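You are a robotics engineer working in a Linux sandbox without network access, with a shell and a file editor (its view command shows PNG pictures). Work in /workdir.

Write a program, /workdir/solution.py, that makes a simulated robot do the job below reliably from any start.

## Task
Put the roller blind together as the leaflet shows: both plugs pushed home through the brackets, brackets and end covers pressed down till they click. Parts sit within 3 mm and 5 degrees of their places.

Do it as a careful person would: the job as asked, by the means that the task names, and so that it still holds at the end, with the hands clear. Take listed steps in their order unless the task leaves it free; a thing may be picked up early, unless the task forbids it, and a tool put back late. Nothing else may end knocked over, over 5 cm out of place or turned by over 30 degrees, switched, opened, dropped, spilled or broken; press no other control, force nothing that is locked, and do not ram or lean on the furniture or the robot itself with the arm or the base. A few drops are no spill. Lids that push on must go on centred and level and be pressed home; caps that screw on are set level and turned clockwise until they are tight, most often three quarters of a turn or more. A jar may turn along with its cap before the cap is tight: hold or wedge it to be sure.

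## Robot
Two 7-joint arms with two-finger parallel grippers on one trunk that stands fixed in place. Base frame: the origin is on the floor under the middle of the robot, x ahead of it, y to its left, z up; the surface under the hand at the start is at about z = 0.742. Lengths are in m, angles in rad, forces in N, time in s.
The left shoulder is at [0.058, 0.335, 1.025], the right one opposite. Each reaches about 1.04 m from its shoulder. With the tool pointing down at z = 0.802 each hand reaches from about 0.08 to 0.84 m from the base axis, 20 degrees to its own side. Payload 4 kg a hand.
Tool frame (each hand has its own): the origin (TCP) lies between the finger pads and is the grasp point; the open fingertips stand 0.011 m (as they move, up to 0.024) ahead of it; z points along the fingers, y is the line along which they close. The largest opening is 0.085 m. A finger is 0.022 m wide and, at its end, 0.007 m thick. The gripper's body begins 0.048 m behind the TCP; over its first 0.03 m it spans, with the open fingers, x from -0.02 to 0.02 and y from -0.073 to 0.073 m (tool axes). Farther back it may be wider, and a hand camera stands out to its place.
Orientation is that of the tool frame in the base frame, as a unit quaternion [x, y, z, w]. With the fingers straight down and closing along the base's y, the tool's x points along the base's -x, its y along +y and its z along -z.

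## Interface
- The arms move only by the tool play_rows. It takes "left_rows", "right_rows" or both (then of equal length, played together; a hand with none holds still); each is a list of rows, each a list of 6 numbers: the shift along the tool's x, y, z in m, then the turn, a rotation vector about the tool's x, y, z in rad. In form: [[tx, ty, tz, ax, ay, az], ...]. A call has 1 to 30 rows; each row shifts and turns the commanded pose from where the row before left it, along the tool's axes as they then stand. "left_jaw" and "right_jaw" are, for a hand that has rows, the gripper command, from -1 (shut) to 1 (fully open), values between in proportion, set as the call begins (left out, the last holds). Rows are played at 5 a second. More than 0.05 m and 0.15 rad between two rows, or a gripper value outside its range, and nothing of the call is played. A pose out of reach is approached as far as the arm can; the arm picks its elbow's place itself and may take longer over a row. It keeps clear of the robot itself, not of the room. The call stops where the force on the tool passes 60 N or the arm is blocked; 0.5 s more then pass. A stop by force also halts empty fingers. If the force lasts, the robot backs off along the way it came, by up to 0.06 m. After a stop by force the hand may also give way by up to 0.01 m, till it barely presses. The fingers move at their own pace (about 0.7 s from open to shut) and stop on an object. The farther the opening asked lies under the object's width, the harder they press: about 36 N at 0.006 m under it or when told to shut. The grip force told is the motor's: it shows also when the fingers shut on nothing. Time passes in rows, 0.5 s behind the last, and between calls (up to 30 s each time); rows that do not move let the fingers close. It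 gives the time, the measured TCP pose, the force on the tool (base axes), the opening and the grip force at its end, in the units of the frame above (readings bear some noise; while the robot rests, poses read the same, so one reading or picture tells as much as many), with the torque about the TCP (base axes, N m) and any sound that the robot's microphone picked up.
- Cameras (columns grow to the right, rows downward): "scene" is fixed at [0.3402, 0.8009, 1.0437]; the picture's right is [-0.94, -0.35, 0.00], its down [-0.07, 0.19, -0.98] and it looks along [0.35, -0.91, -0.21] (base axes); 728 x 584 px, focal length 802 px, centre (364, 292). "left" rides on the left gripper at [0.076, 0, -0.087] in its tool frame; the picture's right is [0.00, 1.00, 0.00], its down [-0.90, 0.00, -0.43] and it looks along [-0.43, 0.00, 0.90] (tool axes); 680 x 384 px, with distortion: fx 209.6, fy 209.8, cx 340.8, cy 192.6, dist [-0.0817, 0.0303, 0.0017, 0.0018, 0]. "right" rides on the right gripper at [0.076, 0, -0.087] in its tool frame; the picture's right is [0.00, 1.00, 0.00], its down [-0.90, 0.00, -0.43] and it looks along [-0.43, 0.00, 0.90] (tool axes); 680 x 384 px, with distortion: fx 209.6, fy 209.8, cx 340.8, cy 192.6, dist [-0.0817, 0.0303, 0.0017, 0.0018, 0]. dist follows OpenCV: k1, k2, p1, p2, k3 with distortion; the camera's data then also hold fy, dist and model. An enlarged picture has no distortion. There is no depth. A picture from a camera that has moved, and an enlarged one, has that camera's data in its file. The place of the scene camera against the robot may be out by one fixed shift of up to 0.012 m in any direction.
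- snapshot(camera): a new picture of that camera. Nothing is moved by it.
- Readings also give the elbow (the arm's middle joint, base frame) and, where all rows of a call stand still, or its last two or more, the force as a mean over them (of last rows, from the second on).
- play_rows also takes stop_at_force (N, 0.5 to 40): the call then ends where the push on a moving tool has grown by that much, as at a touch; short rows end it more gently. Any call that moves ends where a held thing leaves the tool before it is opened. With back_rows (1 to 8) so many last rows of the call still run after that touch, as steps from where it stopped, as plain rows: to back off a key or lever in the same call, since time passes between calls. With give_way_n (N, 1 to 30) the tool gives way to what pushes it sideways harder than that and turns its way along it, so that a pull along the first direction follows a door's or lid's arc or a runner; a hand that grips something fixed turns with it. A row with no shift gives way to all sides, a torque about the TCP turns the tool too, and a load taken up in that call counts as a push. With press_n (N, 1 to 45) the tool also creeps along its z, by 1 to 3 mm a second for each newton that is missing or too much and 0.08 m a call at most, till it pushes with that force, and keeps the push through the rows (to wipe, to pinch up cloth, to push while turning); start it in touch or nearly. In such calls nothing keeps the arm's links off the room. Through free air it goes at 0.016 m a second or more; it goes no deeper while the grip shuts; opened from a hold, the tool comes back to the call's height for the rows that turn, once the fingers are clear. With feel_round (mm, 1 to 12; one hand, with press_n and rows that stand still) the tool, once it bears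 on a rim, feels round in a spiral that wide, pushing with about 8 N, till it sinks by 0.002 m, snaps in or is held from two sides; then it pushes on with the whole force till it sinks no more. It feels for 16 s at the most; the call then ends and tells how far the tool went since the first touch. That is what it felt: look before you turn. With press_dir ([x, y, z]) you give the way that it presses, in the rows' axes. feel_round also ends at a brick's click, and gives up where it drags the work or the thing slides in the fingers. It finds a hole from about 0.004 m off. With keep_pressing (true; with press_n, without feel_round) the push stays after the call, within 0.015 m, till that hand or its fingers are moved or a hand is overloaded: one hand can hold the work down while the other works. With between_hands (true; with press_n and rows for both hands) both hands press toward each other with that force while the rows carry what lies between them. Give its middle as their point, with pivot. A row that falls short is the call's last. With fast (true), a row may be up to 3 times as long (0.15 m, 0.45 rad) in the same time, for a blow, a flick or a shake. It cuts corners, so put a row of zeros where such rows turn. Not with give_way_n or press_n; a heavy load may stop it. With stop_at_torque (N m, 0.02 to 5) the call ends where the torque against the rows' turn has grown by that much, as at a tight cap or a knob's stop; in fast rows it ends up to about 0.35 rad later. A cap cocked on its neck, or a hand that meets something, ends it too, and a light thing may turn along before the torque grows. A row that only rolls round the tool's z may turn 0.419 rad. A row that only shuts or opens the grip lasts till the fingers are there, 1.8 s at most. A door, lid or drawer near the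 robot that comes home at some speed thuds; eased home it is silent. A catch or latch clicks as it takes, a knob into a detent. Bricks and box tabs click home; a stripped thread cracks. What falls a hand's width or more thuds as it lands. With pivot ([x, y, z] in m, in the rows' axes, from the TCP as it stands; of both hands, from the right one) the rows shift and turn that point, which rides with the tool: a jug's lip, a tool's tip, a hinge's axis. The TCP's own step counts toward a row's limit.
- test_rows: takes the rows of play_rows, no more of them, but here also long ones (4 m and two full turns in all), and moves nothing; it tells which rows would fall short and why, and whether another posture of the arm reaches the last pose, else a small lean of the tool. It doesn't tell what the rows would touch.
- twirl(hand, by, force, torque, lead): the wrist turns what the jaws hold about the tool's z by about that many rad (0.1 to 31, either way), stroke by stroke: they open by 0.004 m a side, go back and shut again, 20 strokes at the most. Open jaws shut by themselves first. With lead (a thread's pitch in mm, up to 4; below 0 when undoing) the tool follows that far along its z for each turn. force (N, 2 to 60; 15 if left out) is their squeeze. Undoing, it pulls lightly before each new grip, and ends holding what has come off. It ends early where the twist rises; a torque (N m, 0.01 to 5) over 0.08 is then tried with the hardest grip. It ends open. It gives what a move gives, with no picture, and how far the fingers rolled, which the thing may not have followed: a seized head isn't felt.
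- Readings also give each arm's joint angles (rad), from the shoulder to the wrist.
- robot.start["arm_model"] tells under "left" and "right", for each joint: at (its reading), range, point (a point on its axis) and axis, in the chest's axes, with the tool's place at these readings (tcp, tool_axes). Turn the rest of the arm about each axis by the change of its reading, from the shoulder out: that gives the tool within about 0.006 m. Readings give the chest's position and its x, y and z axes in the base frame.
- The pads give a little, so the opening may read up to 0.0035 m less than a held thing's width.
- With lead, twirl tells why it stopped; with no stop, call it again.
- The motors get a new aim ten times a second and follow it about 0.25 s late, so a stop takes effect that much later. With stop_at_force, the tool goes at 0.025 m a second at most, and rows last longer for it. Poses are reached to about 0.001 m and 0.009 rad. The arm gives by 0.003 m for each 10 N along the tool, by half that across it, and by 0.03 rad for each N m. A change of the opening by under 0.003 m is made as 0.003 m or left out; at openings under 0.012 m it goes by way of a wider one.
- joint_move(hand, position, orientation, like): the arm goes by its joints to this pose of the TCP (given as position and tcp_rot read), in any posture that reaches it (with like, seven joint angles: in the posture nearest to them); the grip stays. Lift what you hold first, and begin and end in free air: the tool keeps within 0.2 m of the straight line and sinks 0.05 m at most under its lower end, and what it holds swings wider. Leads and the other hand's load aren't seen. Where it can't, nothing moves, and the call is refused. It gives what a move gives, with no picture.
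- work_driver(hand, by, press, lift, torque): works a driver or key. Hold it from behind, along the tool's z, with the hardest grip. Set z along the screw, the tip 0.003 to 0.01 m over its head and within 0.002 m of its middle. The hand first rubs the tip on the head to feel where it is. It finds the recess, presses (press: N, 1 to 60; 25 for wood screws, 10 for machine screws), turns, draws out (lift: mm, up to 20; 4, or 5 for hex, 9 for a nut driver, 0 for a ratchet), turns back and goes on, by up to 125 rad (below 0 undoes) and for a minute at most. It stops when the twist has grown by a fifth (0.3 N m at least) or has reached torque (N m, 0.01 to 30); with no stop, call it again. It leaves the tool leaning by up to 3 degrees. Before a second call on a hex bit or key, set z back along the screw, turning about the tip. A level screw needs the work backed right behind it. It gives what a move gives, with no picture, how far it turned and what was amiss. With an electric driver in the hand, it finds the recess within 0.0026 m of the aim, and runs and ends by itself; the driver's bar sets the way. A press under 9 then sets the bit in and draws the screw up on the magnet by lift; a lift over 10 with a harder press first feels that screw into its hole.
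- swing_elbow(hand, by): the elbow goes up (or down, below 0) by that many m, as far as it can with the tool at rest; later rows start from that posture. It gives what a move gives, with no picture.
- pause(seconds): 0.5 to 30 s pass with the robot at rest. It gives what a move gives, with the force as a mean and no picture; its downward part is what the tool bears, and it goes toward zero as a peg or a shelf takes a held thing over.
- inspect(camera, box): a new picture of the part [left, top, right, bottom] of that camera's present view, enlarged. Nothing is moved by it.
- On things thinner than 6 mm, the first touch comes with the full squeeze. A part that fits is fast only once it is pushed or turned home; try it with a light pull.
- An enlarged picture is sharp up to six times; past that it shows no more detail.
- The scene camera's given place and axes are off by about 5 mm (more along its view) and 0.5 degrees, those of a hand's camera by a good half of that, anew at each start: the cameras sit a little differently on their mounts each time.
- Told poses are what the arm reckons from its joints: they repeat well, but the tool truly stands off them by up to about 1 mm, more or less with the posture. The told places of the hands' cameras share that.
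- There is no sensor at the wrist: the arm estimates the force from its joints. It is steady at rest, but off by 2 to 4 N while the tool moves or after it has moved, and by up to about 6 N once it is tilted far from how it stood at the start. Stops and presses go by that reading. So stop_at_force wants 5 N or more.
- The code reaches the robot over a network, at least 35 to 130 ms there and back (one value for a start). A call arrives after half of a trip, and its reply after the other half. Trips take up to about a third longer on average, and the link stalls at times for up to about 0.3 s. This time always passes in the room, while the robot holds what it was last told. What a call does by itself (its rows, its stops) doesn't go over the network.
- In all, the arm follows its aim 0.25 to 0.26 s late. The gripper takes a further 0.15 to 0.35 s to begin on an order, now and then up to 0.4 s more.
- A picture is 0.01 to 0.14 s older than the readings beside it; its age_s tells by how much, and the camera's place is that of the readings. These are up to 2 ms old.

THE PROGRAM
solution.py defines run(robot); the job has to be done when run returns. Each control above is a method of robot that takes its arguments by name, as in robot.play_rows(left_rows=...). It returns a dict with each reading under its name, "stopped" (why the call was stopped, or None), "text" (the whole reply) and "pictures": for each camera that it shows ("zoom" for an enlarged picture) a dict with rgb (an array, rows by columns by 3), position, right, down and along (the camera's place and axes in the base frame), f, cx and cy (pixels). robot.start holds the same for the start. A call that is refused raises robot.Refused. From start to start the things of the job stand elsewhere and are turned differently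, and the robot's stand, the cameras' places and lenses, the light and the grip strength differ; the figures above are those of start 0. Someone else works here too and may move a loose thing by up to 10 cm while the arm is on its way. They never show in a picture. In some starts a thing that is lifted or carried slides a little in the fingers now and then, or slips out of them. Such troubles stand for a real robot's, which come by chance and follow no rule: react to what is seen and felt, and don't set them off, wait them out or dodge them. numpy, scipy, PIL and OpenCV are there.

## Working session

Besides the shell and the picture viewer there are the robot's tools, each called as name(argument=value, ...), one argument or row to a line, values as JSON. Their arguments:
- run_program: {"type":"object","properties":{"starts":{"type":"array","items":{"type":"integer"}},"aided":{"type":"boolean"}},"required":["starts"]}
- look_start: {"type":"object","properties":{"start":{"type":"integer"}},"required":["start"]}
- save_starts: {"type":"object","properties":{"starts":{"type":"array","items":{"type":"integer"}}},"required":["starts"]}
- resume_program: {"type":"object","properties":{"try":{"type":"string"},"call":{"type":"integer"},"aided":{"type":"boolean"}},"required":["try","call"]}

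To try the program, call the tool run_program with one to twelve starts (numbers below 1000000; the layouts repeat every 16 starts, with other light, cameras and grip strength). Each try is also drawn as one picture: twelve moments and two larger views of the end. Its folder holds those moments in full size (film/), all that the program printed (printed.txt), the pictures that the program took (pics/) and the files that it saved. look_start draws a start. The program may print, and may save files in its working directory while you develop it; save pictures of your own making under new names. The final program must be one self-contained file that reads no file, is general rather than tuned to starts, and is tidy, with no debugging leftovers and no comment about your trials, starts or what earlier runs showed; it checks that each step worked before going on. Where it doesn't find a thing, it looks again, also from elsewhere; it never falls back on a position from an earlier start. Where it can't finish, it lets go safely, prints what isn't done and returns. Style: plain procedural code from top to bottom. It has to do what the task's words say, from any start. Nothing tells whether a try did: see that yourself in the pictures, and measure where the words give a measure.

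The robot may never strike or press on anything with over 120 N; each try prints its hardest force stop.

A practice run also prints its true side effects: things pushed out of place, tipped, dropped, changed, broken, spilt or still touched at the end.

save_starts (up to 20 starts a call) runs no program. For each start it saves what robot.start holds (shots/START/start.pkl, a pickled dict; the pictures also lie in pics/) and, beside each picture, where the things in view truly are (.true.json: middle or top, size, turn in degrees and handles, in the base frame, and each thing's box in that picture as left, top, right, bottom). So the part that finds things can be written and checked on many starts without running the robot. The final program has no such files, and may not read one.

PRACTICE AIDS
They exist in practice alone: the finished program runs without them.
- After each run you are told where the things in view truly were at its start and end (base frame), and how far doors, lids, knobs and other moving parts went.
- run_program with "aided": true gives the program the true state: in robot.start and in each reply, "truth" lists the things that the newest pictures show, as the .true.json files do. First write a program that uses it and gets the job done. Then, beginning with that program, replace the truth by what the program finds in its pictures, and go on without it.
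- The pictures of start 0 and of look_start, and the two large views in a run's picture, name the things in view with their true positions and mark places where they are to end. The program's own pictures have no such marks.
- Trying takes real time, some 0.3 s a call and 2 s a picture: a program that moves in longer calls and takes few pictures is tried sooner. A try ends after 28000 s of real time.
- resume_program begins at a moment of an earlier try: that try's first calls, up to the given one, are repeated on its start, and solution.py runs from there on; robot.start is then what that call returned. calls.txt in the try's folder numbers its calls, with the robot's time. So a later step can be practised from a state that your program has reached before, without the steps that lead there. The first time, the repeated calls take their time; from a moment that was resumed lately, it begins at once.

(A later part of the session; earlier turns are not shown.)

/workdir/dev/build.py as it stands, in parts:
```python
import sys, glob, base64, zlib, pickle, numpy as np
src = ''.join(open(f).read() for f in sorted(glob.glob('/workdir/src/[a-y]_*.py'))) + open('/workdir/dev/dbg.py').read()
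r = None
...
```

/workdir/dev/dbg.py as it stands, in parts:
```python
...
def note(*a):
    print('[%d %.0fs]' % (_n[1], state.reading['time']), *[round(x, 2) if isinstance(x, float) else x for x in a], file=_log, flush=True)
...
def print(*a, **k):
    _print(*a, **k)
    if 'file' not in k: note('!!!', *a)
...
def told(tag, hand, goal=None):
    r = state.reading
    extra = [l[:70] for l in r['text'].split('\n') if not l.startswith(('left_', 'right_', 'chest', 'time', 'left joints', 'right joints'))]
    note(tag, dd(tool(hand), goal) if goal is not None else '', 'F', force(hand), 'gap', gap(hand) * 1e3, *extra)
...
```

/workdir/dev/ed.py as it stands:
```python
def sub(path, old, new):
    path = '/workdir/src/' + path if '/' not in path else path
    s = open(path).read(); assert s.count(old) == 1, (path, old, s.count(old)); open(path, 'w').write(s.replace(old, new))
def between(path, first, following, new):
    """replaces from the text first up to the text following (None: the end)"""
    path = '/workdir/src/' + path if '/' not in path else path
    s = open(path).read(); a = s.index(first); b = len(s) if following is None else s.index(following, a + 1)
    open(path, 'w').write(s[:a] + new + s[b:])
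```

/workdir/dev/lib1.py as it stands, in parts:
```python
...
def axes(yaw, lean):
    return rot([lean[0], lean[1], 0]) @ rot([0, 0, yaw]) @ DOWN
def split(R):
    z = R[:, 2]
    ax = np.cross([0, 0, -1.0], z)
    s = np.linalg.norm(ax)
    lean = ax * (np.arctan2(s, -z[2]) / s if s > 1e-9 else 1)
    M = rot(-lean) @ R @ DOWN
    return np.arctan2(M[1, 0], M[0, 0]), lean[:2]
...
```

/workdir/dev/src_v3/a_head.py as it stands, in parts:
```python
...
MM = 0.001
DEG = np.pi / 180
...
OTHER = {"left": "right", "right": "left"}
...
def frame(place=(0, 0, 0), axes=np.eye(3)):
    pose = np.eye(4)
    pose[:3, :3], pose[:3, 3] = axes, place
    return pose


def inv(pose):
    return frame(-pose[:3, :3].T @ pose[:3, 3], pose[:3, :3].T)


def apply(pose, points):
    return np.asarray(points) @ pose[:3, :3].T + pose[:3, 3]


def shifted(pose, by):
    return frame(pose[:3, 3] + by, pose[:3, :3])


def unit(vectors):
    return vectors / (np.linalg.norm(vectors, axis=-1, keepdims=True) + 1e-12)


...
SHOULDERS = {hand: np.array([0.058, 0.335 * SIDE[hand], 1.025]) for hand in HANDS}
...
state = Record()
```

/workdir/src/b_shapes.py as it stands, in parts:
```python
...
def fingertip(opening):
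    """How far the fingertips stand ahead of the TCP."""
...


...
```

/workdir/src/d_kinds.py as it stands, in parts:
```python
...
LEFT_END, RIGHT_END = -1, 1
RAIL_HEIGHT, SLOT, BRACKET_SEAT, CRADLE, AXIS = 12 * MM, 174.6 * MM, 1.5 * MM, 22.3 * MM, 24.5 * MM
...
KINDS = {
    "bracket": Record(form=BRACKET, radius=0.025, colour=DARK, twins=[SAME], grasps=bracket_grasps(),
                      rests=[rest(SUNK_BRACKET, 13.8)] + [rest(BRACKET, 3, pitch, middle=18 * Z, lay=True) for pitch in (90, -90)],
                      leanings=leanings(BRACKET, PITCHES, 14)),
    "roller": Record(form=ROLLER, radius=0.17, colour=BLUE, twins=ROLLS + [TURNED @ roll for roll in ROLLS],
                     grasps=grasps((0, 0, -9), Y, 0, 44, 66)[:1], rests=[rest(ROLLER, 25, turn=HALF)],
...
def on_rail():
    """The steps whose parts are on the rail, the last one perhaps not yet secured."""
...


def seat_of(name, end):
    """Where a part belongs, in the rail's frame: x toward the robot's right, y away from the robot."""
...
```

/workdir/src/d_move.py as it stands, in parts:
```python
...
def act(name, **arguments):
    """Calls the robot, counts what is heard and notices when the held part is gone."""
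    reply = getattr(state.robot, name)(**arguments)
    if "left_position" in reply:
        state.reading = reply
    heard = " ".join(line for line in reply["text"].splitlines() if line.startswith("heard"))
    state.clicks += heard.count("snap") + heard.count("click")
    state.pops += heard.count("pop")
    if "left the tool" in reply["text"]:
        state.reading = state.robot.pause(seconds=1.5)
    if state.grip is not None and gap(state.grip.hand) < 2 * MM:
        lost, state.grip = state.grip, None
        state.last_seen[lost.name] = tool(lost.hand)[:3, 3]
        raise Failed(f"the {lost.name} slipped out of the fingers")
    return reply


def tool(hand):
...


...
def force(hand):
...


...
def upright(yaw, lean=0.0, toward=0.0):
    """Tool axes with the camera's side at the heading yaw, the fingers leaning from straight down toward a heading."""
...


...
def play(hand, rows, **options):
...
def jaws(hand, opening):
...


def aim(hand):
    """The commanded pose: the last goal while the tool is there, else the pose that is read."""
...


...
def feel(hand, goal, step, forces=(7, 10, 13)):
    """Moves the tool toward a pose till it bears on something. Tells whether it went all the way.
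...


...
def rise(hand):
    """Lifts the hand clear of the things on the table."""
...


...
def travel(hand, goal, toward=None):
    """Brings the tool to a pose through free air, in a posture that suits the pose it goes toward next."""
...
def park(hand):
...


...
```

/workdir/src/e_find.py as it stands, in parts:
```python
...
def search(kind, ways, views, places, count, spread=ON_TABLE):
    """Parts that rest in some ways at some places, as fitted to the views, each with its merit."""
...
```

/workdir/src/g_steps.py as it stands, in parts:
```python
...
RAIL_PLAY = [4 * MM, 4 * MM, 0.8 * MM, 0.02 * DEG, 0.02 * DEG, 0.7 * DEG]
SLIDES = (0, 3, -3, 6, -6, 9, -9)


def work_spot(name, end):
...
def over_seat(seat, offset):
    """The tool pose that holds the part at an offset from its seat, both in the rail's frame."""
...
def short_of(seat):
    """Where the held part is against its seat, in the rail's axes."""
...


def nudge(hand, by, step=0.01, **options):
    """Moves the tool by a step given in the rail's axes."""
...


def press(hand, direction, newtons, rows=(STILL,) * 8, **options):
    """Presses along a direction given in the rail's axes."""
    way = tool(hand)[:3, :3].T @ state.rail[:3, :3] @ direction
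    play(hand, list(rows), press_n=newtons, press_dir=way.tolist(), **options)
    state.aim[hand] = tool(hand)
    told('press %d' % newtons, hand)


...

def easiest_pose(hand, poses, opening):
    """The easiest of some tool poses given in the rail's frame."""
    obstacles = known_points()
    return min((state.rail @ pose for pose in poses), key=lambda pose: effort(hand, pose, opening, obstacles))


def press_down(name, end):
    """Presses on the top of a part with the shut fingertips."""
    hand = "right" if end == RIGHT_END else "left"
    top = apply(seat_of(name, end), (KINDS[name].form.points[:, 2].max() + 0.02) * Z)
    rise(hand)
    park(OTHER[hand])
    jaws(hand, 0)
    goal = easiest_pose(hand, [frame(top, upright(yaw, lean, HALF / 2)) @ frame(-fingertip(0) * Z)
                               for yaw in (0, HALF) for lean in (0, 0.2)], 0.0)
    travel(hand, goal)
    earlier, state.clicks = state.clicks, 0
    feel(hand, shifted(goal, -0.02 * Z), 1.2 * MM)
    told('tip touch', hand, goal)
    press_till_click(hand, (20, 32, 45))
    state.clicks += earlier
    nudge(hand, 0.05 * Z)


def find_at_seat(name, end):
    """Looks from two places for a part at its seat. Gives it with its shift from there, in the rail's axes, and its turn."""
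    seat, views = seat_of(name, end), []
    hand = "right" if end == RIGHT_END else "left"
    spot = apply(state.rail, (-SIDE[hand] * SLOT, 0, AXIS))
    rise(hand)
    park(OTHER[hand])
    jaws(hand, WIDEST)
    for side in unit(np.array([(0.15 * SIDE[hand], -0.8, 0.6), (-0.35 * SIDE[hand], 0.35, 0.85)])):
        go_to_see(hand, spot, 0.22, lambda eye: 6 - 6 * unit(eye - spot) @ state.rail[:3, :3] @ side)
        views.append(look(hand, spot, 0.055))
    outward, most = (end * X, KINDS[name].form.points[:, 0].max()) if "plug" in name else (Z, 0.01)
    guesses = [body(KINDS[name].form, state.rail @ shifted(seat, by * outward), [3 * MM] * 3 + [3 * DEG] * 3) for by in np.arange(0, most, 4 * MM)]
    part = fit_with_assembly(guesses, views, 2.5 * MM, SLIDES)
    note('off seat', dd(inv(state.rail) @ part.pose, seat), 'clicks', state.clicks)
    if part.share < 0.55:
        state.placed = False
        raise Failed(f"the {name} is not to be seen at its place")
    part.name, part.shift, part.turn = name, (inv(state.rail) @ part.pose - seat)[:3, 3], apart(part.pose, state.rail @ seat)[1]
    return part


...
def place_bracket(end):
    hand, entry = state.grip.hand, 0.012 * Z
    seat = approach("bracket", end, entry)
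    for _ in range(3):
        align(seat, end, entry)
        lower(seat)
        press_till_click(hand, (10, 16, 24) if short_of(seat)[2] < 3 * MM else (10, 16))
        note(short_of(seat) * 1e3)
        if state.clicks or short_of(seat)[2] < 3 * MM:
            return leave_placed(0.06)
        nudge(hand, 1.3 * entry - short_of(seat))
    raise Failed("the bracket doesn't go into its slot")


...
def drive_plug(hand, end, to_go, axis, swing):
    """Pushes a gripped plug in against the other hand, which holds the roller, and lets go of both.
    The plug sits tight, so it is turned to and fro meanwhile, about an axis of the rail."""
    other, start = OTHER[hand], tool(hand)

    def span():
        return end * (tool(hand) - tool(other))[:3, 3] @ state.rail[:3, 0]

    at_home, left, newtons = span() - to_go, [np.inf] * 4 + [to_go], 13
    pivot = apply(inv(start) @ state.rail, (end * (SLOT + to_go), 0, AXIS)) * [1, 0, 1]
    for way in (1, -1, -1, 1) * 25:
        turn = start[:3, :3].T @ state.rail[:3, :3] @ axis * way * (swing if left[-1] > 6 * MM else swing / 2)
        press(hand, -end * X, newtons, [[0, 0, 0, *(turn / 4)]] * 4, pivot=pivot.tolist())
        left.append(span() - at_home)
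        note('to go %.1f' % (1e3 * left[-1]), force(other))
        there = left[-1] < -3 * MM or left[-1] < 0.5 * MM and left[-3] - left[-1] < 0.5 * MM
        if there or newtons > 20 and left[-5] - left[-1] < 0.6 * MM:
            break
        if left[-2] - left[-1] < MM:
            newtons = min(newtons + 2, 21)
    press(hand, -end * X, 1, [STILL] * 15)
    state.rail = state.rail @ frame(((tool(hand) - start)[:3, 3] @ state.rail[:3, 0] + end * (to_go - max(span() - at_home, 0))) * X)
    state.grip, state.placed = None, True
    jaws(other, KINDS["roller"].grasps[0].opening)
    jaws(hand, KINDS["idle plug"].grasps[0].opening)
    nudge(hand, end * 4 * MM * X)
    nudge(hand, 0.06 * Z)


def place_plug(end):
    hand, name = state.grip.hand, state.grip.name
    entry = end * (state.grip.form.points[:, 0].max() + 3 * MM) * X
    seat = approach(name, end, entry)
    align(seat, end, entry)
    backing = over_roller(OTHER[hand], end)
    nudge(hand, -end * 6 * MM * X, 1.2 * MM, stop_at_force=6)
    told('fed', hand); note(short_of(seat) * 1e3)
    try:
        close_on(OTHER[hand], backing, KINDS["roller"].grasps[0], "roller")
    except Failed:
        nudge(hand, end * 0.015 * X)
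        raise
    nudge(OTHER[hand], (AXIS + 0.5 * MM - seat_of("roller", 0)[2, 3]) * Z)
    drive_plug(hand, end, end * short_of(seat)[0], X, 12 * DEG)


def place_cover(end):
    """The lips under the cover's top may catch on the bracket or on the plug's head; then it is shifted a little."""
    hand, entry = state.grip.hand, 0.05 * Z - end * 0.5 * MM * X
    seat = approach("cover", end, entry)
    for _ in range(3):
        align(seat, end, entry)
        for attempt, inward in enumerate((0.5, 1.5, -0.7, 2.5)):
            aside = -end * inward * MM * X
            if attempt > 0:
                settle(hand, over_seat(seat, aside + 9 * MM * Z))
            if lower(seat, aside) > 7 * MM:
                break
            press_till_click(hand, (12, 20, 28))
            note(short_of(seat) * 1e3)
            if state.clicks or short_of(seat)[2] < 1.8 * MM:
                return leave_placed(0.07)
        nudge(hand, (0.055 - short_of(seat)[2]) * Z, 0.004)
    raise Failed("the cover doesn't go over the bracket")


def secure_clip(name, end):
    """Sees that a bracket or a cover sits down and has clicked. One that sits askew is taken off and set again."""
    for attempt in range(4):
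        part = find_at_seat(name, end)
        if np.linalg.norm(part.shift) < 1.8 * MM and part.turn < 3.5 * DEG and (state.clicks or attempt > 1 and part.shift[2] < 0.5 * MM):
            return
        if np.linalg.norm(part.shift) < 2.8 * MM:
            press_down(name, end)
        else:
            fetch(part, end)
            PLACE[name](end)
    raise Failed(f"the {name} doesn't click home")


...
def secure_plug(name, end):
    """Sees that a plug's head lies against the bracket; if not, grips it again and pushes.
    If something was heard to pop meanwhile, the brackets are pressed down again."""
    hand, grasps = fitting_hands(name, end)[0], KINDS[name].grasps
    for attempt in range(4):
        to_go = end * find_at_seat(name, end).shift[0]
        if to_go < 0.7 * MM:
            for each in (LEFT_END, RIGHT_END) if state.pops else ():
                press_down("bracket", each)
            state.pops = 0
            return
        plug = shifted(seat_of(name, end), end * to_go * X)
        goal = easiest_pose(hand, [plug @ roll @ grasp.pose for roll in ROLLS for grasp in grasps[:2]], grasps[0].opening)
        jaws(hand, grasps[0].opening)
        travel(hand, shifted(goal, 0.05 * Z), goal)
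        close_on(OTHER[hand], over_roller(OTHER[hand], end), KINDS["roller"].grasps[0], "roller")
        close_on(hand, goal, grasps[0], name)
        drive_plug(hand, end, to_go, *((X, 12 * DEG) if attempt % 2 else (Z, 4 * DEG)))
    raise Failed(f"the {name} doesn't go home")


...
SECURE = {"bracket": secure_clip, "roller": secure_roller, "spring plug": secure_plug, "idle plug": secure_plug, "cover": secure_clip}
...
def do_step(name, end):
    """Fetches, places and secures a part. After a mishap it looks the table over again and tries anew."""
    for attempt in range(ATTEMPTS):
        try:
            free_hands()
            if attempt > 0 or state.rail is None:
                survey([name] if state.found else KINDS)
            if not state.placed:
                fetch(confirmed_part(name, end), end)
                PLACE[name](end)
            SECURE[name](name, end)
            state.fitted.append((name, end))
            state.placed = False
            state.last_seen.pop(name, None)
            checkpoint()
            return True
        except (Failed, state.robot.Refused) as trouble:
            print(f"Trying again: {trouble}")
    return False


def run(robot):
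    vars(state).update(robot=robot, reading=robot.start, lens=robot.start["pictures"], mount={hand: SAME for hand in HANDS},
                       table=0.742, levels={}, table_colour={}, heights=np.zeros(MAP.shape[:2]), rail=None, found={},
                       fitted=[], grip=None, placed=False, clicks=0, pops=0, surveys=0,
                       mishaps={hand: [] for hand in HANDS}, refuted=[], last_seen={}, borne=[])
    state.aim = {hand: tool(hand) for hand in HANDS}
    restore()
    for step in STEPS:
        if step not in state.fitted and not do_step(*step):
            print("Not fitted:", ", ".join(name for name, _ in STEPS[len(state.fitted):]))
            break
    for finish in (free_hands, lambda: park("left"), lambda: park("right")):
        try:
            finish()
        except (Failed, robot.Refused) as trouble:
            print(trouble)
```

```bash
cd /workdir; cat dev/lg.sh; cat dev/sm.sh; ls runs/030_start0; cat dev/dbg.py
```

```text
#!/bin/bash
# usage: lg.sh run from to
awk -v a=${2:-0} -v b=${3:-99999} '{n=substr($1,2)+0; if(n>=a&&n<=b) print}' /workdir/runs/$1/log.txt | grep -v '\[\]$' | sed -e 's/array//g; s/  */ /g; s/ doubt.*//; s/; the commanded.*//; s/stopped in row \([0-9]*\) ([a-z]* hand)/stop\1/; s/the force on the tool changed.*/touch/' | cut -c1-${W:-170}
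#!/bin/bash
# summary of runs
for r in /workdir/runs/$1_*; do n=$(basename $r); echo "== $n: $(grep -c CHECKPOINT $r/log.txt) done, $(tail -1 $r/calls.txt)"; W=${W:-130} /workdir/dev/lg.sh $n | grep -E "${2:-!!!|REFUSED|RISK|examine|\* .*pop|laid}" | head -${N:-14}; done
calls.txt
dbg_001_c048_refind.jpg
dbg_002_c052_refind.jpg
dbg_003_c064_fit.jpg
dbg_004_c064_fit.jpg
dbg_005_c071_fit.jpg
dbg_006_c071_fit.jpg
dbg_007_c092_fit.jpg
dbg_008_c092_fit.jpg
dbg_009_c094_refind.jpg
dbg_010_c098_refind.jpg
dbg_011_c110_fit.jpg
dbg_012_c110_fit.jpg
dbg_013_c117_fit.jpg
dbg_014_c117_fit.jpg
dbg_015_c137_fit.jpg
dbg_016_c137_fit.jpg
dbg_017_c139_refind.jpg
dbg_018_c143_refind.jpg
dbg_019_c155_fit.jpg
dbg_020_c155_fit.jpg
dbg_021_c159_fit.jpg
dbg_022_c159_fit.jpg
dbg_023_c173_fit.jpg
dbg_024_c173_fit.jpg
dbg_025_c176_refind.jpg
dbg_026_c180_refind.jpg
dbg_027_c192_fit.jpg
dbg_028_c192_fit.jpg
dbg_029_c199_fit.jpg
dbg_030_c199_fit.jpg
dbg_031_c250_fit.jpg
dbg_032_c250_fit.jpg
dbg_033_c253_refind.jpg
dbg_034_c260_examine.jpg
dbg_035_c260_examine.jpg
dbg_036_c260_examine.jpg
dbg_037_c265_refind.jpg
dbg_038_c278_fit.jpg
dbg_039_c278_fit.jpg
dbg_040_c285_fit.jpg
dbg_041_c285_fit.jpg
dbg_042_c333_fit.jpg
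dbg_043_c333_fit.jpg
dbg_044_c336_refind.jpg
dbg_045_c341_refind.jpg
dbg_046_c365_refind.jpg
dbg_047_c373_examine.jpg
dbg_048_c373_examine.jpg
dbg_049_c373_examine.jpg
dbg_050_c378_refind.jpg
dbg_051_c394_refind.jpg
dbg_052_c399_refind.jpg
dbg_053_c410_fit.jpg
dbg_054_c410_fit.jpg
dbg_055_c417_fit.jpg
dbg_056_c417_fit.jpg
dbg_057_c437_fit.jpg
dbg_058_c437_fit.jpg
dbg_059_c441_refind.jpg
dbg_060_c449_examine.jpg
dbg_061_c449_examine.jpg
dbg_062_c449_examine.jpg
dbg_063_c453_refind.jpg
dbg_064_c467_refind.jpg
dbg_065_c471_refind.jpg
dbg_066_c484_fit.jpg
dbg_067_c484_fit.jpg
dbg_068_c491_fit.jpg
dbg_069_c491_fit.jpg
dbg_070_c512_fit.jpg
dbg_071_c512_fit.jpg
film
film.png
log.txt
looks.pkl
pics
printed.txt
solution.py
state_1.pkl
state_2.pkl
state_3.pkl
state_4.pkl
state_5.pkl
state_6.pkl
state_7.pkl

import pickle, os, warnings
warnings.filterwarnings('ignore', 'Gimbal')
np.set_printoptions(suppress=True, precision=2, linewidth=200, legacy='1.25')
_n = [0, 0]
_log = open('log.txt', 'w')
def note(*a):
    print('[%d %.0fs]' % (_n[1], state.reading['time']), *[round(x, 2) if isinstance(x, float) else x for x in a], file=_log, flush=True)
_print = print
def print(*a, **k):
    _print(*a, **k)
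    if 'file' not in k: note('!!!', *a)
def show(T): return '%s %s' % (np.round(T[:3, 3] * 1e3, 1), np.round(Rotation.from_matrix(T[:3, :3]).as_euler('ZYX', degrees=True), 1))
def dd(A, B): return '%s%s' % (np.round((A[:3, 3] - B[:3, 3]) * 1e3, 1), np.round(np.degrees(rotvec(A[:3, :3] @ B[:3, :3].T)), 1))
def to_bgr(view):
    l, b, r = np.moveaxis(view.image, 2, 0); b = b / 3; r = r / 2
    m = l - b / 3
    return np.clip(np.exp(np.dstack([m + b, m - r / 2, m + r / 2])) - 12, 0, 255).astype(np.uint8)
def dump(tag, view, items):
    im = to_bgr(view); im = np.clip(im * (125 / max(im.mean(), 60)), 0, 255).astype(np.uint8).copy()
    for k, item in enumerate(items):
        e = outline(item.form, item.pose, view, view.hiders + [(o.form.solids, o.pose, 0.3 * MM) for o in items if o is not item])
        for w in e.where:
            cv2.circle(im, (int(w[0] * 16), int(w[1] * 16)), 12, (0, 0, 255) if k == 0 else (0, 255, 255), -1, cv2.LINE_AA, 4)
    _n[0] += 1
    cv2.putText(im, '%d %s c%d %s' % (_n[0], tag, _n[1], view.hand), (4, 14), 0, 0.5, (255, 255, 255))
    cv2.imwrite('dbg_%03d_c%03d_%s.jpg' % (_n[0], _n[1], tag.replace(' ', '_')), im)
def told(tag, hand, goal=None):
    r = state.reading
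    extra = [l[:70] for l in r['text'].split('\n') if not l.startswith(('left_', 'right_', 'chest', 'time', 'left joints', 'right joints'))]
    note(tag, dd(tool(hand), goal) if goal is not None else '', 'F', force(hand), 'gap', gap(hand) * 1e3, *extra)
def note_route(hand, routes):
    r = min(routes, key=lambda r: r[0])
    points = hand_points(gap(hand))
    if holds(hand): points = np.r_[points, apply(state.grip.held, state.grip.form.points[::25])]
    stops = [joints_of(hand)] + [s[1] for s in r[1]]; t = []
    for a, b in zip(stops, stops[1:]):
        for j in np.linspace(a, b, 2 + int(np.abs(b - a).max() / 0.15))[1:]:
            sw = apply(arm_at(hand, j)[1], points); t.append((headroom(sw).min(), sw[:, 2].min() - state.table, arm_gap(hand, j)))
    t = np.min(t, axis=0)
    if t[0] < 0.01 or t[1] < 0.06 or t[2] < 0.11: note('RISK', hand, 'room %.3f low %.3f arm %.3f' % tuple(t), len(r[1]), show(r[1][-1][0]))
def note_view(hand, pose, cost):
    if cost > 3: note('VIEW', hand, '%.1f' % cost, show(pose))
_truth = {}
def true_off(name, item):
    T = [t for t in _truth.get('all', []) if t['name'].endswith(name)]
    if not T: return ''
    d = min((centre(item) - t['centre'] for t in T), key=np.linalg.norm)
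    return 'true%s' % np.round(d * 1e3, 1)
def truth_line(part, rail):
    T = _truth.get('all'); r = [t for t in T or [] if t['name'] == 'blind rail']
    if not r: return ''
    t = min(T, key=lambda t: np.linalg.norm(centre(part) - t['centre']) + (t is r[0]))
    R = rail.pose[:3, :3].T; e = R @ (rail.pose[:3, 3] - [0, 0, 0.003] - r[0]['centre']) * 1e3
    return 'ERR rail %s part %s tilt %s' % (e.round(1), (R @ (centre(part) - t['centre']) * 1e3 - e).round(1), t['tilt'])
_act = act
def act(name, **arguments):
    _n[1] += 1
    try: reply = _act(name, **arguments)
    except state.robot.Refused as e:
        note('REFUSED', name, str(e)[:100], *[np.round(v, 2) if isinstance(v, list) else v for v in arguments.values() if np.size(v) < 8], joints_of(arguments.get('hand', 'left'))); raise
    except Failed:
        note('LOST at', show(tool('left')), show(tool('right')), name, [l for l in state.reading['text'].split('\n') if l.startswith('heard') or 'stopped' in l]); raise
    if reply.get('truth'): _truth['all'] = reply['truth']
    odd = [l for l in reply['text'].split('\n') if l.startswith('heard') or ('stopped' in l and 'as was asked' not in l) or 'short' in l]
    if odd: note('  *', name, *[l[:110] for l in odd])
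    return reply
def checkpoint():
    note('CHECKPOINT', state.fitted[-1])
    keep = {k: v for k, v in vars(state).items() if k not in ('robot', 'reading')}
    keep['found'] = {n: [(p.pose, p.form is SUNK_BRACKET, p.merit) for p in ps] for n, ps in state.found.items()}
    keep['lens'] = {h: dict(state.lens[h], rgb=np.broadcast_to(np.float32(state.lens[h]['rgb'].mean()), (384, 680, 3))) for h in HANDS}
    keep['calls'] = _n[1]; keep['time'] = state.reading['time']
    pickle.dump(keep, open('state_%d.pkl' % len(state.fitted), 'wb'))
def restore():
    if RESUME:
        import base64, zlib
        keep = pickle.loads(zlib.decompress(base64.b64decode(RESUME)))
        keep['found'] = {n: [Record(name=n, pose=p, form=SUNK_BRACKET if w else KINDS[n].form, merit=m, rank=m) for p, w, m in ps] for n, ps in keep['found'].items()}
        _n[1] = keep.pop('calls'); vars(state).update(keep); state.placed = False
_look = look
_looks = open('looks.pkl', 'wb')
def look(hand, point, half):
    v = _look(hand, point, half)
    meta = {k: x for k, x in vars(v).items() if k != 'image'}
    pickle.dump(dict(call=_n[1], meta=meta, level=float(state.lens[hand]['rgb'].mean()), mount=dict(state.mount), table=state.table, rail=state.rail, fitted=list(state.fitted),
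                     truth=_truth.get('all'), grip=state.grip and (state.grip.hand, state.grip.name, tool(state.grip.hand) @ state.grip.held)), _looks); _looks.flush()
    return v
_run = run
def run(robot):
    _run(robot)
    robot.snapshot(camera='left')
```

```bash
cd /workdir; cat > dev/pl.py <<'E'
import sys,re,glob
for f in sorted(sum([glob.glob('/workdir/runs/%s_*/log.txt'%r) for r in sys.argv[1:]],[])):
    out=[]
    for l in open(f):
        if 'CHECKPOINT' in l:
            if 'plug' in l: print(f.split('/')[-2], l.split('CHECKPOINT')[1].strip()[2:6], ' '.join(out[-13:]))
            out=[];continue
        m=re.search(r'\] press (\d+) ',l)
        if m: n=m.group(1)
        m=re.search(r'to go (\S+)',l)
        if m: out.append(m.group(1)+'@'+n)
        if '* ' in l and 'pop' in l: out.append('POP')
        m=re.search(r'off seat \[ *(\S+)',l)
        if m: out.append('seen'+m.group(1))
E
python3 dev/pl.py 030
```

```text
030_start0 spri 21.3@15 17.9@15 14.9@15 11.6@15 7.3@15 4.7@15 2.4@15 1.1@15 -1.6@15 -2.1@15 -2.2@17 -2.0@19 seen0.2
030_start0 idle 14.3@15 11.7@15 9.6@15 7.0@15 5.1@15 4.1@15 2.7@17 1.4@17 -0.1@17 -1.2@17 -1.5@17 -1.6@19 seen0.3
030_start1 spri 32.3@13 28.6@13 24.0@13 20.0@13 15.9@13 12.7@13 8.1@13 3.8@13 1.0@13 -0.8@13 -1.1@13 -1.1@15 seen0.
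030_start1 idle 22.9@13 17.2@13 12.7@13 8.2@13 3.8@13 0.2@13 -1.5@13 -1.6@13 -1.9@15 seen0.4
030_start14 spri 34.5@13 27.9@13 23.3@13 18.6@13 13.3@13 8.6@13 3.8@13 -0.1@13 POP -0.7@13 -1.3@15 -1.0@17 seen0.6
030_start14 idle 22.2@13 20.0@13 16.0@13 11.1@13 6.5@13 1.9@13 -0.2@13 -0.2@13 -0.7@15 -0.8@17 -0.4@19 seen0.2
030_start2 spri 45.7@13 37.7@13 31.4@13 23.9@13 17.1@13 8.9@13 2.4@13 -1.9@13 -1.7@13 -1.6@15 seen0.1
030_start2 idle 11.0@15 9.3@15 7.3@15 5.2@15 4.0@15 3.0@15 1.9@15 0.8@15 -0.7@15 -1.4@15 -1.8@17 -1.7@19 seen0.1
030_start4 spri 14.6@13 12.1@13 9.5@13 7.2@13 4.4@13 2.9@13 1.3@13 -0.1@13 -1.4@13 POP -1.4@13 -1.8@15 seen0.3
030_start4 idle 16.5@21 13.7@21 12.3@21 9.7@21 7.0@21 4.1@21 2.9@21 1.2@21 -0.8@21 -1.7@21 -1.9@21 -2.0@21 seen-0.3
030_start5 spri 19.3@13 17.1@13 13.1@13 10.2@13 7.5@13 4.6@13 3.3@13 1.4@13 -0.9@13 POP -0.9@13 -0.7@15 seen0.5
030_start5 idle 17.3@15 14.5@15 12.0@15 8.8@15 5.5@15 3.4@15 1.6@15 -0.0@15 -0.2@15 -0.7@17 -0.8@19 -0.9@21 seen0.4
030_start6 spri 31.9@13 27.2@13 22.3@13 17.6@13 13.5@13 8.9@13 3.3@13 0.2@13 -1.3@13 -1.5@13 POP -1.6@15 seen0.1
030_start6 idle 23.5@19 23.3@21 18.7@21 13.4@21 8.1@21 4.0@21 2.2@21 0.3@21 -1.3@21 -1.6@21 -1.9@21 -2.0@21 seen0.5
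030_start7 spri 21.0@13 17.8@13 15.4@13 13.0@13 10.0@13 7.5@13 4.5@13 4.0@13 2.1@15 -0.6@15 -0.7@15 -0.7@17 seen-0.1
030_start7 idle 20.5@13 17.3@13 13.5@13 10.6@13 7.1@13 3.0@13 0.5@13 -1.3@13 -1.5@13 -2.2@15 -2.2@17 -2.2@19 seen0.5
```

```bash
cd /workdir; cp -r src dev/src_v4; cat > /tmp/e.py <<'E'
exec(open('/workdir/dev/ed.py').read())
sub('d_move.py', '''    state.clicks += heard.count("snap") + heard.count("click")
    state.pops += heard.count("pop")
''', '''    state.clicks += heard.count("snap") + heard.count("click") - heard.count("pop")
''')
sub('d_move.py', '"""Calls the robot, counts what is heard and notices when the held part is gone."""',
 '"""Calls the robot, keeps count of the clips heard to click in or pop out, and notices when the held part is gone."""')
sub('g_steps.py', '''SLIDES = (0, 3, -3, 6, -6, 9, -9)
''', '''SLIDES = (0, 3, -3, 6, -6, 9, -9)
TO_AND_FRO = np.array([1, 1, -1, -1, -1, -1, 1, 1]) / 2
''')
between('g_steps.py', 'def press(hand', 'def easiest_pose', '''def press(hand, direction, newtons, sway=np.zeros(3), twist=np.zeros(3), **options):
    """Presses along a direction, if asked swaying or twisting to and fro. All are given in the rail's axes."""
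    to_tool = tool(hand)[:3, :3].T @ state.rail[:3, :3]
    rows = np.outer(TO_AND_FRO, np.r_[to_tool @ sway, to_tool @ twist])
    play(hand, rows.tolist(), press_n=newtons, press_dir=(to_tool @ unit(direction)).tolist(), **options)
    state.aim[hand] = tool(hand)
    told('press %d' % newtons, hand)


def lower(seat, aside=np.zeros(3)):
    """Lowers the held part toward its seat till it bears on something. Tells how high over the seat it is."""
    hand = state.grip.hand
    feel(hand, aim(hand) @ inv(tool(hand)) @ over_seat(seat, aside), 1.2 * MM)
    told('lowered', hand); note(short_of(seat) * 1e3)
    return short_of(seat)[2]


def clips(steps):
    return [step for step in steps if step[0] in ("bracket", "cover")]


def clicked():
    """Whether one more clip has clicked than those fitted before."""
    return state.clicks > len(clips(state.fitted))


def press_till_click(hand, forces):
    """Presses the held clip down harder and harder till it has clicked."""
    for newtons in forces:
        if not clicked():
            press(hand, -Z, newtons)
    press(hand, -Z, 2)


''')
between('g_steps.py', 'def press_down', 'def find_at_seat', '''def press_down(name, end):
    """Presses on the top of a clip with the shut fingertips, swaying a little, till it clicks.
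    The arm gives outward under load, so the push is aimed a little toward its shoulder."""
    hand = "right" if end == RIGHT_END else "left"
    top = apply(seat_of(name, end), (KINDS[name].form.points[:, 2].max() + 0.02) * Z)
    rise(hand)
    park(OTHER[hand])
    jaws(hand, 0)
    goal = easiest_pose(hand, [frame(top, upright(yaw, lean, HALF / 2)) @ frame(-fingertip(0) * Z)
                               for yaw in (0, HALF) for lean in (0, 0.2)], 0.0)
    travel(hand, goal)
    earlier, way = state.clicks, 0.35 * unit((SHOULDERS[hand] - goal[:3, 3]) * [1, 1, 0]) @ state.rail[:3, :3] - Z
    feel(hand, shifted(goal, -0.022 * Z), 1.2 * MM)
    told('tip touch', hand, goal)
    for newtons in (16, 24, 32, 42):
        if state.clicks <= earlier:
            press(hand, way, newtons, sway=MM * Y)
    press(hand, way, 2)
    nudge(hand, 0.05 * Z)


def press_popped(end):
    """Presses down again what was heard to pop out, first at the end last worked on."""
    fitted = clips(state.fitted)
    for each in (end or LEFT_END) * np.array([1, -1, 1, -1]):
        for step in [step for step in fitted if step[1] == each][-1:]:
            if state.clicks < len(fitted):
                press_down(*step)
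    if state.clicks < len(fitted):
        print("A clip has not been heard to click")
    state.clicks = len(fitted)


''')
sub('g_steps.py', "        if state.clicks or short_of(seat)[2] < 3 * MM:", "        if clicked() or short_of(seat)[2] < 3 * MM:")
sub('g_steps.py', "            if state.clicks or short_of(seat)[2] < 1.8 * MM:", "            if clicked() or short_of(seat)[2] < 1.8 * MM:")
sub('g_steps.py', "(state.clicks or attempt > 1 and", "(clicked() or attempt > 1 and")
between('g_steps.py', '    at_home, left, newtons = span()', '    state.rail = state.rail @ frame(((tool', '''    at_home, left, newtons = span() - to_go, [np.inf] * 3 + [to_go], 13
    pivot = apply(inv(start) @ state.rail, (end * (SLOT + to_go), 0, AXIS)) * [1, 0, 1]
    for _ in range(60):
        press(hand, -end * X, newtons, twist=axis * np.clip(left[-1] / (3 * MM) * DEG, 1.5 * DEG, swing), pivot=pivot.tolist())
        left.append(span() - at_home)
        note('to go %.1f' % (1e3 * left[-1]), force(other))
        there = left[-1] < -3 * MM or left[-1] < 0.5 * MM and left[-2] - left[-1] < 0.25 * MM
        if there or newtons > 20 and left[-4] - left[-1] < 0.5 * MM:
            break
        if left[-2] - left[-1] < max(MM, 0.1 * left[-1]):
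            newtons = min(newtons + 2, 21)
    for _ in range(2):
        press(hand, -end * X, 1)
''')
sub('g_steps.py', '''    The plug sits tight, so it is turned to and fro meanwhile, about an axis of the rail."""''',
 '''    The plug sits tight, so it is turned to and fro about an axis of the rail: less near home, where it would wrench the bracket."""''')
sub('g_steps.py', "end * short_of(seat)[0], X, 12 * DEG)", "end * short_of(seat)[0], X, 6 * DEG)")
sub('g_steps.py', "((X, 12 * DEG) if attempt % 2 else (Z, 4 * DEG))", "((Z, 3 * DEG) if attempt % 2 else (X, 6 * DEG))")
sub('g_steps.py', '''; if not, grips it again and pushes.
    If something was heard to pop meanwhile, the brackets are pressed down again."""''', '''; if not, grips it again and pushes."""''')
sub('g_steps.py', '''            for each in (LEFT_END, RIGHT_END) if state.pops else ():
                press_down("bracket", each)
            state.pops = 0
''', '')
sub('g_steps.py', '''            SECURE[name](name, end)
            state.fitted''', '''            SECURE[name](name, end)
            press_popped(end)
            state.fitted''')
sub('g_steps.py', '''    fitted = clips(state.fitted)
    for each''', '''    fitted = clips(on_rail())
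    for each''')
sub('g_steps.py', "clicks=0, pops=0,", "clicks=0,")
sub('/workdir/dev/dbg.py', "vars(state).update(keep); state.placed = False", "vars(state).update(keep); state.placed = False; state.clicks = len(clips(state.fitted))")
E
python3 /tmp/e.py; grep -n "pops" src/*.py; cat dev/build.py; cat dev/e5.py; W=150 dev/lg.sh 030_start7 60 275
```

```text
import sys, glob, base64, zlib, pickle, numpy as np
src = ''.join(open(f).read() for f in sorted(glob.glob('/workdir/src/[a-y]_*.py'))) + open('/workdir/dev/dbg.py').read()
r = None
if len(sys.argv) > 1:
    k = pickle.load(open(sys.argv[1], 'rb')); print('resume at call', k['calls'], [l.split()[0] for l in open(sys.argv[1].rsplit('/', 1)[0] + '/calls.txt') if abs(float(l.split()[1]) - k.get('time', -9)) < 0.06])
    for n in ('heights',): k[n] = k[n].astype(np.float32).round(3)
    r = base64.b64encode(zlib.compress(pickle.dumps(k), 9)).decode()
open('/workdir/solution.py', 'w').write(src + '\nRESUME = %r\n' % r)
# experiment builder: e5.py RUN STATE_K LOOK_CALL body.py
import sys, glob, pickle, numpy as np, subprocess
exec(open('/workdir/dev/off.py').read())
run, k, upto, body_ = sys.argv[1], sys.argv[2], int(sys.argv[3]), sys.argv[4]
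f = open('/workdir/runs/%s/looks.pkl' % run, 'rb'); rail = None
while True:
    try: d = pickle.load(f)
    except EOFError: break
    if d['call'] <= upto: rail = d['rail']
subprocess.run(['python3', '/workdir/dev/build.py', '/workdir/runs/%s/state_%s.pkl' % (run, k)])
open('/workdir/solution.py', 'a').write('''
def truth():
    T = state.robot.snapshot(camera="scene")["truth"]
    r = [t for t in T if t['name'] == 'blind rail'][0]
    R = state.rail[:3, :3].T
    _print('    rail', (R @ (np.array(r['centre']) - state.rail[:3, 3]) * 1e3).round(0), 't%%s' %% r['tilt'], *['%%s %%s t%%s' %% (t['name'][-7:], (R @ (np.array(t['centre']) - r['centre']) * 1e3).round(0), t.get('tilt')) for t in T if t is not r and 'oller' not in t['name'] and abs((R @ (np.array(t['centre']) - r['centre']))[1]) < 0.02 and abs((R @ (np.array(t['centre']) - r['centre']))[0]) < 0.23])
def run(robot):
    vars(state).update(robot=robot, reading=robot.start); restore(); state.rail = np.array(%r); state.grip = None
    state.aim = {hand: tool(hand) for hand in HANDS}
    experiment()
''' % rail.tolist() + open(body_).read())
[66 207s] fit 0.80 0.89 rail [ 0.4 -0.2 0.2][ 0. -0. 0.] ERR rail [3.2 2.5 0.6] part [-1.1 -1.9 0.3] tilt 0
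[66 207s] held [ 0.2 0.2 -0. ][-0.1 0.3 -0.1]
[72 217s] lowered F [-1.8 -1.1 5.8] gap 43.5
[72 217s] [-1.22 1.21 6.15]
[73 219s] * play_rows heard: snap
[73 219s] press 10 F [-1.6 -2.5 8.1] gap 43.5 heard: snap
[74 221s] press 2 F [ 0.6 -1.4 3.3] gap 43.5
[74 221s] [-0.74 0.96 -0.67]
[83 244s] fit 0.35 0.91 rail [-1. 3.4 -0. ][ 0. 0. -0.2] ERR rail [-0. 0.3 0.6] part [1.7 1.5 6.3] tilt 0
[83 244s] off seat [0.6 0.2 5.6][-5.7 3. -0.7] clicks 1
[83 244s] !!! Trying again: the bracket is not to be seen at its place
[96 274s] rail [(0.73, 0.48, ([0.57, 0.1 ])), (0.62, 0.32, ([0.57, 0.07])), (0.56, 0.24, ([0.58, 0.16])), (0.54, 0.21, ([0.58, 0.2 ]))]
[96 274s] bracket [(0.69, 0.37, 0.92, ([0.59, 0.28])), (0.7, 0.42, 0.57, ([0.71, 0.1 ])), (0.48, 0.15, 0.11, ([ 0.59, -0.35])), (0.39, 0.12, 0.09, ([ 
[99 296s] refind bracket left 0.82 [-0.3 0.1 -0.1][-0.1 -0.5 0.3] true[-0.1 -0.3 5.2]
[99 296s] plan bracket right [14] cost 0.16 None
[105 312s] refind bracket right 0.66 [ 3.3 -3.9 -0.1][-1.9 0.2 -1.5] true[ 3.3 -3.4 5.1]
[107 316s] down [ 0.3 -0.1 -0.4][ 0. -0. 0.] F [ 0.7 -0.3 0.2] gap 62.3
[108 318s] grip [ 0.6 -0.3 0.5][ 0.2 0. -0.1] F [-0.5 0.5 -0.2] gap 43.5
[109 322s] !!! Trying again: the bracket slipped out of the fingers
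[124 354s] rail [(0.73, 0.51, ([0.58, 0.11])), (0.57, 0.28, ([0.58, 0.07])), (0.56, 0.26, ([0.59, 0.19])), (0.49, 0.19, ([0.59, 0.24]))]
[124 354s] bracket [(0.9, 0.48, 0.93, ([0.47, 0.24])), (0.82, 0.64, 0.89, ([0.71, 0.1 ])), (0.64, 0.3, 0.74, ([0.6 , 0.29])), (0.77, 0.2, 0.35, ([0.47
[127 378s] refind bracket left 0.33 [ 8.1 2.6 -0. ][ 0. -0.1 -8.1] true[-116.5 -46.2 6.5]
[135 416s] refind bracket left 0.54 [-0.5 0.4 -0.2][-0.6 -0. -3.2] true[0.5 1.7 9.7]
[141 427s] examine bracket 0.70 0.43 [597.3 284.3 758.5] [-94.1 -0.3 -0.1] true[-0.7 -0.6 5.3]
[141 427s] plan bracket right [14] cost 0.15 None
[146 462s] refind bracket right 0.66 [ 3.2 -3. 0. ][-1.2 0. -2.2] true[ 2.6 -3.1 5.3]
[148 466s] down [ 0.3 0.3 -0.1][0.1 0. 0. ] F [-0.5 -1.1 0. ] gap 62.3
[149 468s] grip [-0.1 0.5 -0. ][0.1 0.1 0.2] F [-0.5 -0.7 0.2] gap 43.5
[157 481s] fit 0.73 0.34 rail [ 5.7 14.8 -4. ][ 0. -0. 0.9] ERR rail [ -8.6 3.8 -18.8] part [ 9.9 -2.9 18.4] tilt 6
[157 481s] !!! Trying again: the rail is not where it was
[162 499s] laid [-0.1 0.3 0.5][ 0.2 -0.2 -0.2] F [0.1 0. 0.1] gap 43.5 stop27: touch
[179 532s] rail [(0.77, 0.53, ([0.58, 0.11])), (0.6, 0.29, ([0.58, 0.07])), (0.58, 0.25, ([0.59, 0.18])), (0.52, 0.19, ([0.59, 0.22]))]
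[179 532s] bracket [(0.79, 0.6, 0.83, ([0.71, 0.1 ])), (0.64, 0.28, 0.7, ([0.6 , 0.28])), (0.53, 0.1, 0.24, ([0.57, 0.27])), (0.42, 0.08, 0.2, ([0.6 ,
[182 567s] refind bracket left 0.61 [ 1.7 0.5 -0.1][ 0.2 -0.3 -1.3] true[-0.2 0.3 6.4]
[188 578s] examine bracket 0.70 0.45 [599.6 284.1 758.6] [-95.4 -0.4 -0.1] true[-0.4 -0.8 5.3]
[188 578s] plan bracket right [14] cost 0.15 None
[193 612s] refind bracket right 0.69 [ 3.2 -3. -0. ][-1. 0.1 -1.7] true[ 2.9 -3.4 5.3]
[195 616s] down [-0.3 0.4 0.3][-0.2 0. -0. ] F [ 0.3 -1.5 0.4] gap 62.3
[196 618s] grip [ 0.2 0.3 -0.1][-0.1 -0.1 -0. ] F [ 0.3 0.6 -0.3] gap 43.5
[204 631s] fit 0.72 0.32 rail [ 6.3 14. -2.5][ 0. -0. 0.9] ERR rail [ -8.3 4.1 -17.4] part [ 9.5 -3.8 16.7] tilt 6
[204 631s] !!! Trying again: the rail is not where it was
[209 649s] laid [0.5 0.6 0.4][ 0.1 -0.1 -0.2] F [ 0.5 -0.6 0.3] gap 43.5 stop28: touch
[226 685s] rail [(0.76, 0.56, ([0.58, 0.11])), (0.67, 0.41, ([0.83, 0.02])), (0.61, 0.32, ([0.58, 0.07])), (0.6, 0.31, ([0.59, 0.15]))]
[226 685s] bracket [(0.75, 0.54, 0.75, ([0.71, 0.1 ])), (0.62, 0.3, 0.75, ([0.6 , 0.28])), (0.72, 0.38, 0.25, ([ 0.3 , -0.27])), (0.41, 0.12, 0.09, ([
[229 705s] refind bracket left 0.81 [-0.5 -0.1 -0. ][ 0.1 -0.6 0. ] true[-0.7 -0.3 5.3]
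[229 705s] plan bracket right [14] cost 0.15 None
[234 721s] refind bracket right 0.65 [ 3.2 -3.6 0. ][-1.7 0.2 -1.6] true[ 2.6 -3.3 5.3]
[236 725s] down [ 0.8 -0.6 -0.8][-0.2 -0.1 -0.1] F [ 0.3 -1.1 -0.3] gap 62.3
[237 727s] grip [ 0.9 -0.3 -0.7][-0.1 -0.1 -0.3] F [0.2 0.1 0.3] gap 0.0
[238 729s] !!! Trying again: the fingers missed the bracket
[253 757s] rail [(0.72, 0.49, ([0.59, 0.11])), (0.62, 0.34, ([0.59, 0.14])), (0.57, 0.27, ([0.58, 0.07])), (0.54, 0.18, ([0.31, 0.16]))]
[253 757s] bracket [(0.71, 0.4, 0.99, ([0.61, 0.29])), (0.81, 0.58, 0.8, ([0.71, 0.1 ])), (0.63, 0.17, 0.12, ([ 0.51, -0.33])), (0.44, 0.14, 0.09, ([ 
[256 776s] refind bracket left 0.81 [-0.9 0.1 0.1][ 0.1 -0.7 0.1] true[-0.9 -0.1 4.8]
[256 776s] plan bracket left [10] cost 0.16 None
[260 783s] refind bracket left 0.91 [0.6 0.1 0.9][0.8 0.2 0.4] true[-0.2 -0.3 5.7]
[262 787s] down [-0.4 0.8 -0.8][-0.1 -0.1 0.1] F [-0.1 1.4 -0.3] gap 62.3
[263 789s] grip [-0.2 0.9 -0.5][-0.1 -0.1 0.1] F [-0.1 1.1 -0.3] gap 43.5
[267 794s] * joint_move heard: pop
[273 808s] fit 0.51 0.59 rail [ 2.2 10.3 -5. ][ 0. -0. 0.3] ERR rail [10. -0.1 1.2] part [-8.5 -0.7 -0.2] tilt 14
[273 808s] held [1. 0. 0.4][-0.7 3.7 -0.2]
```

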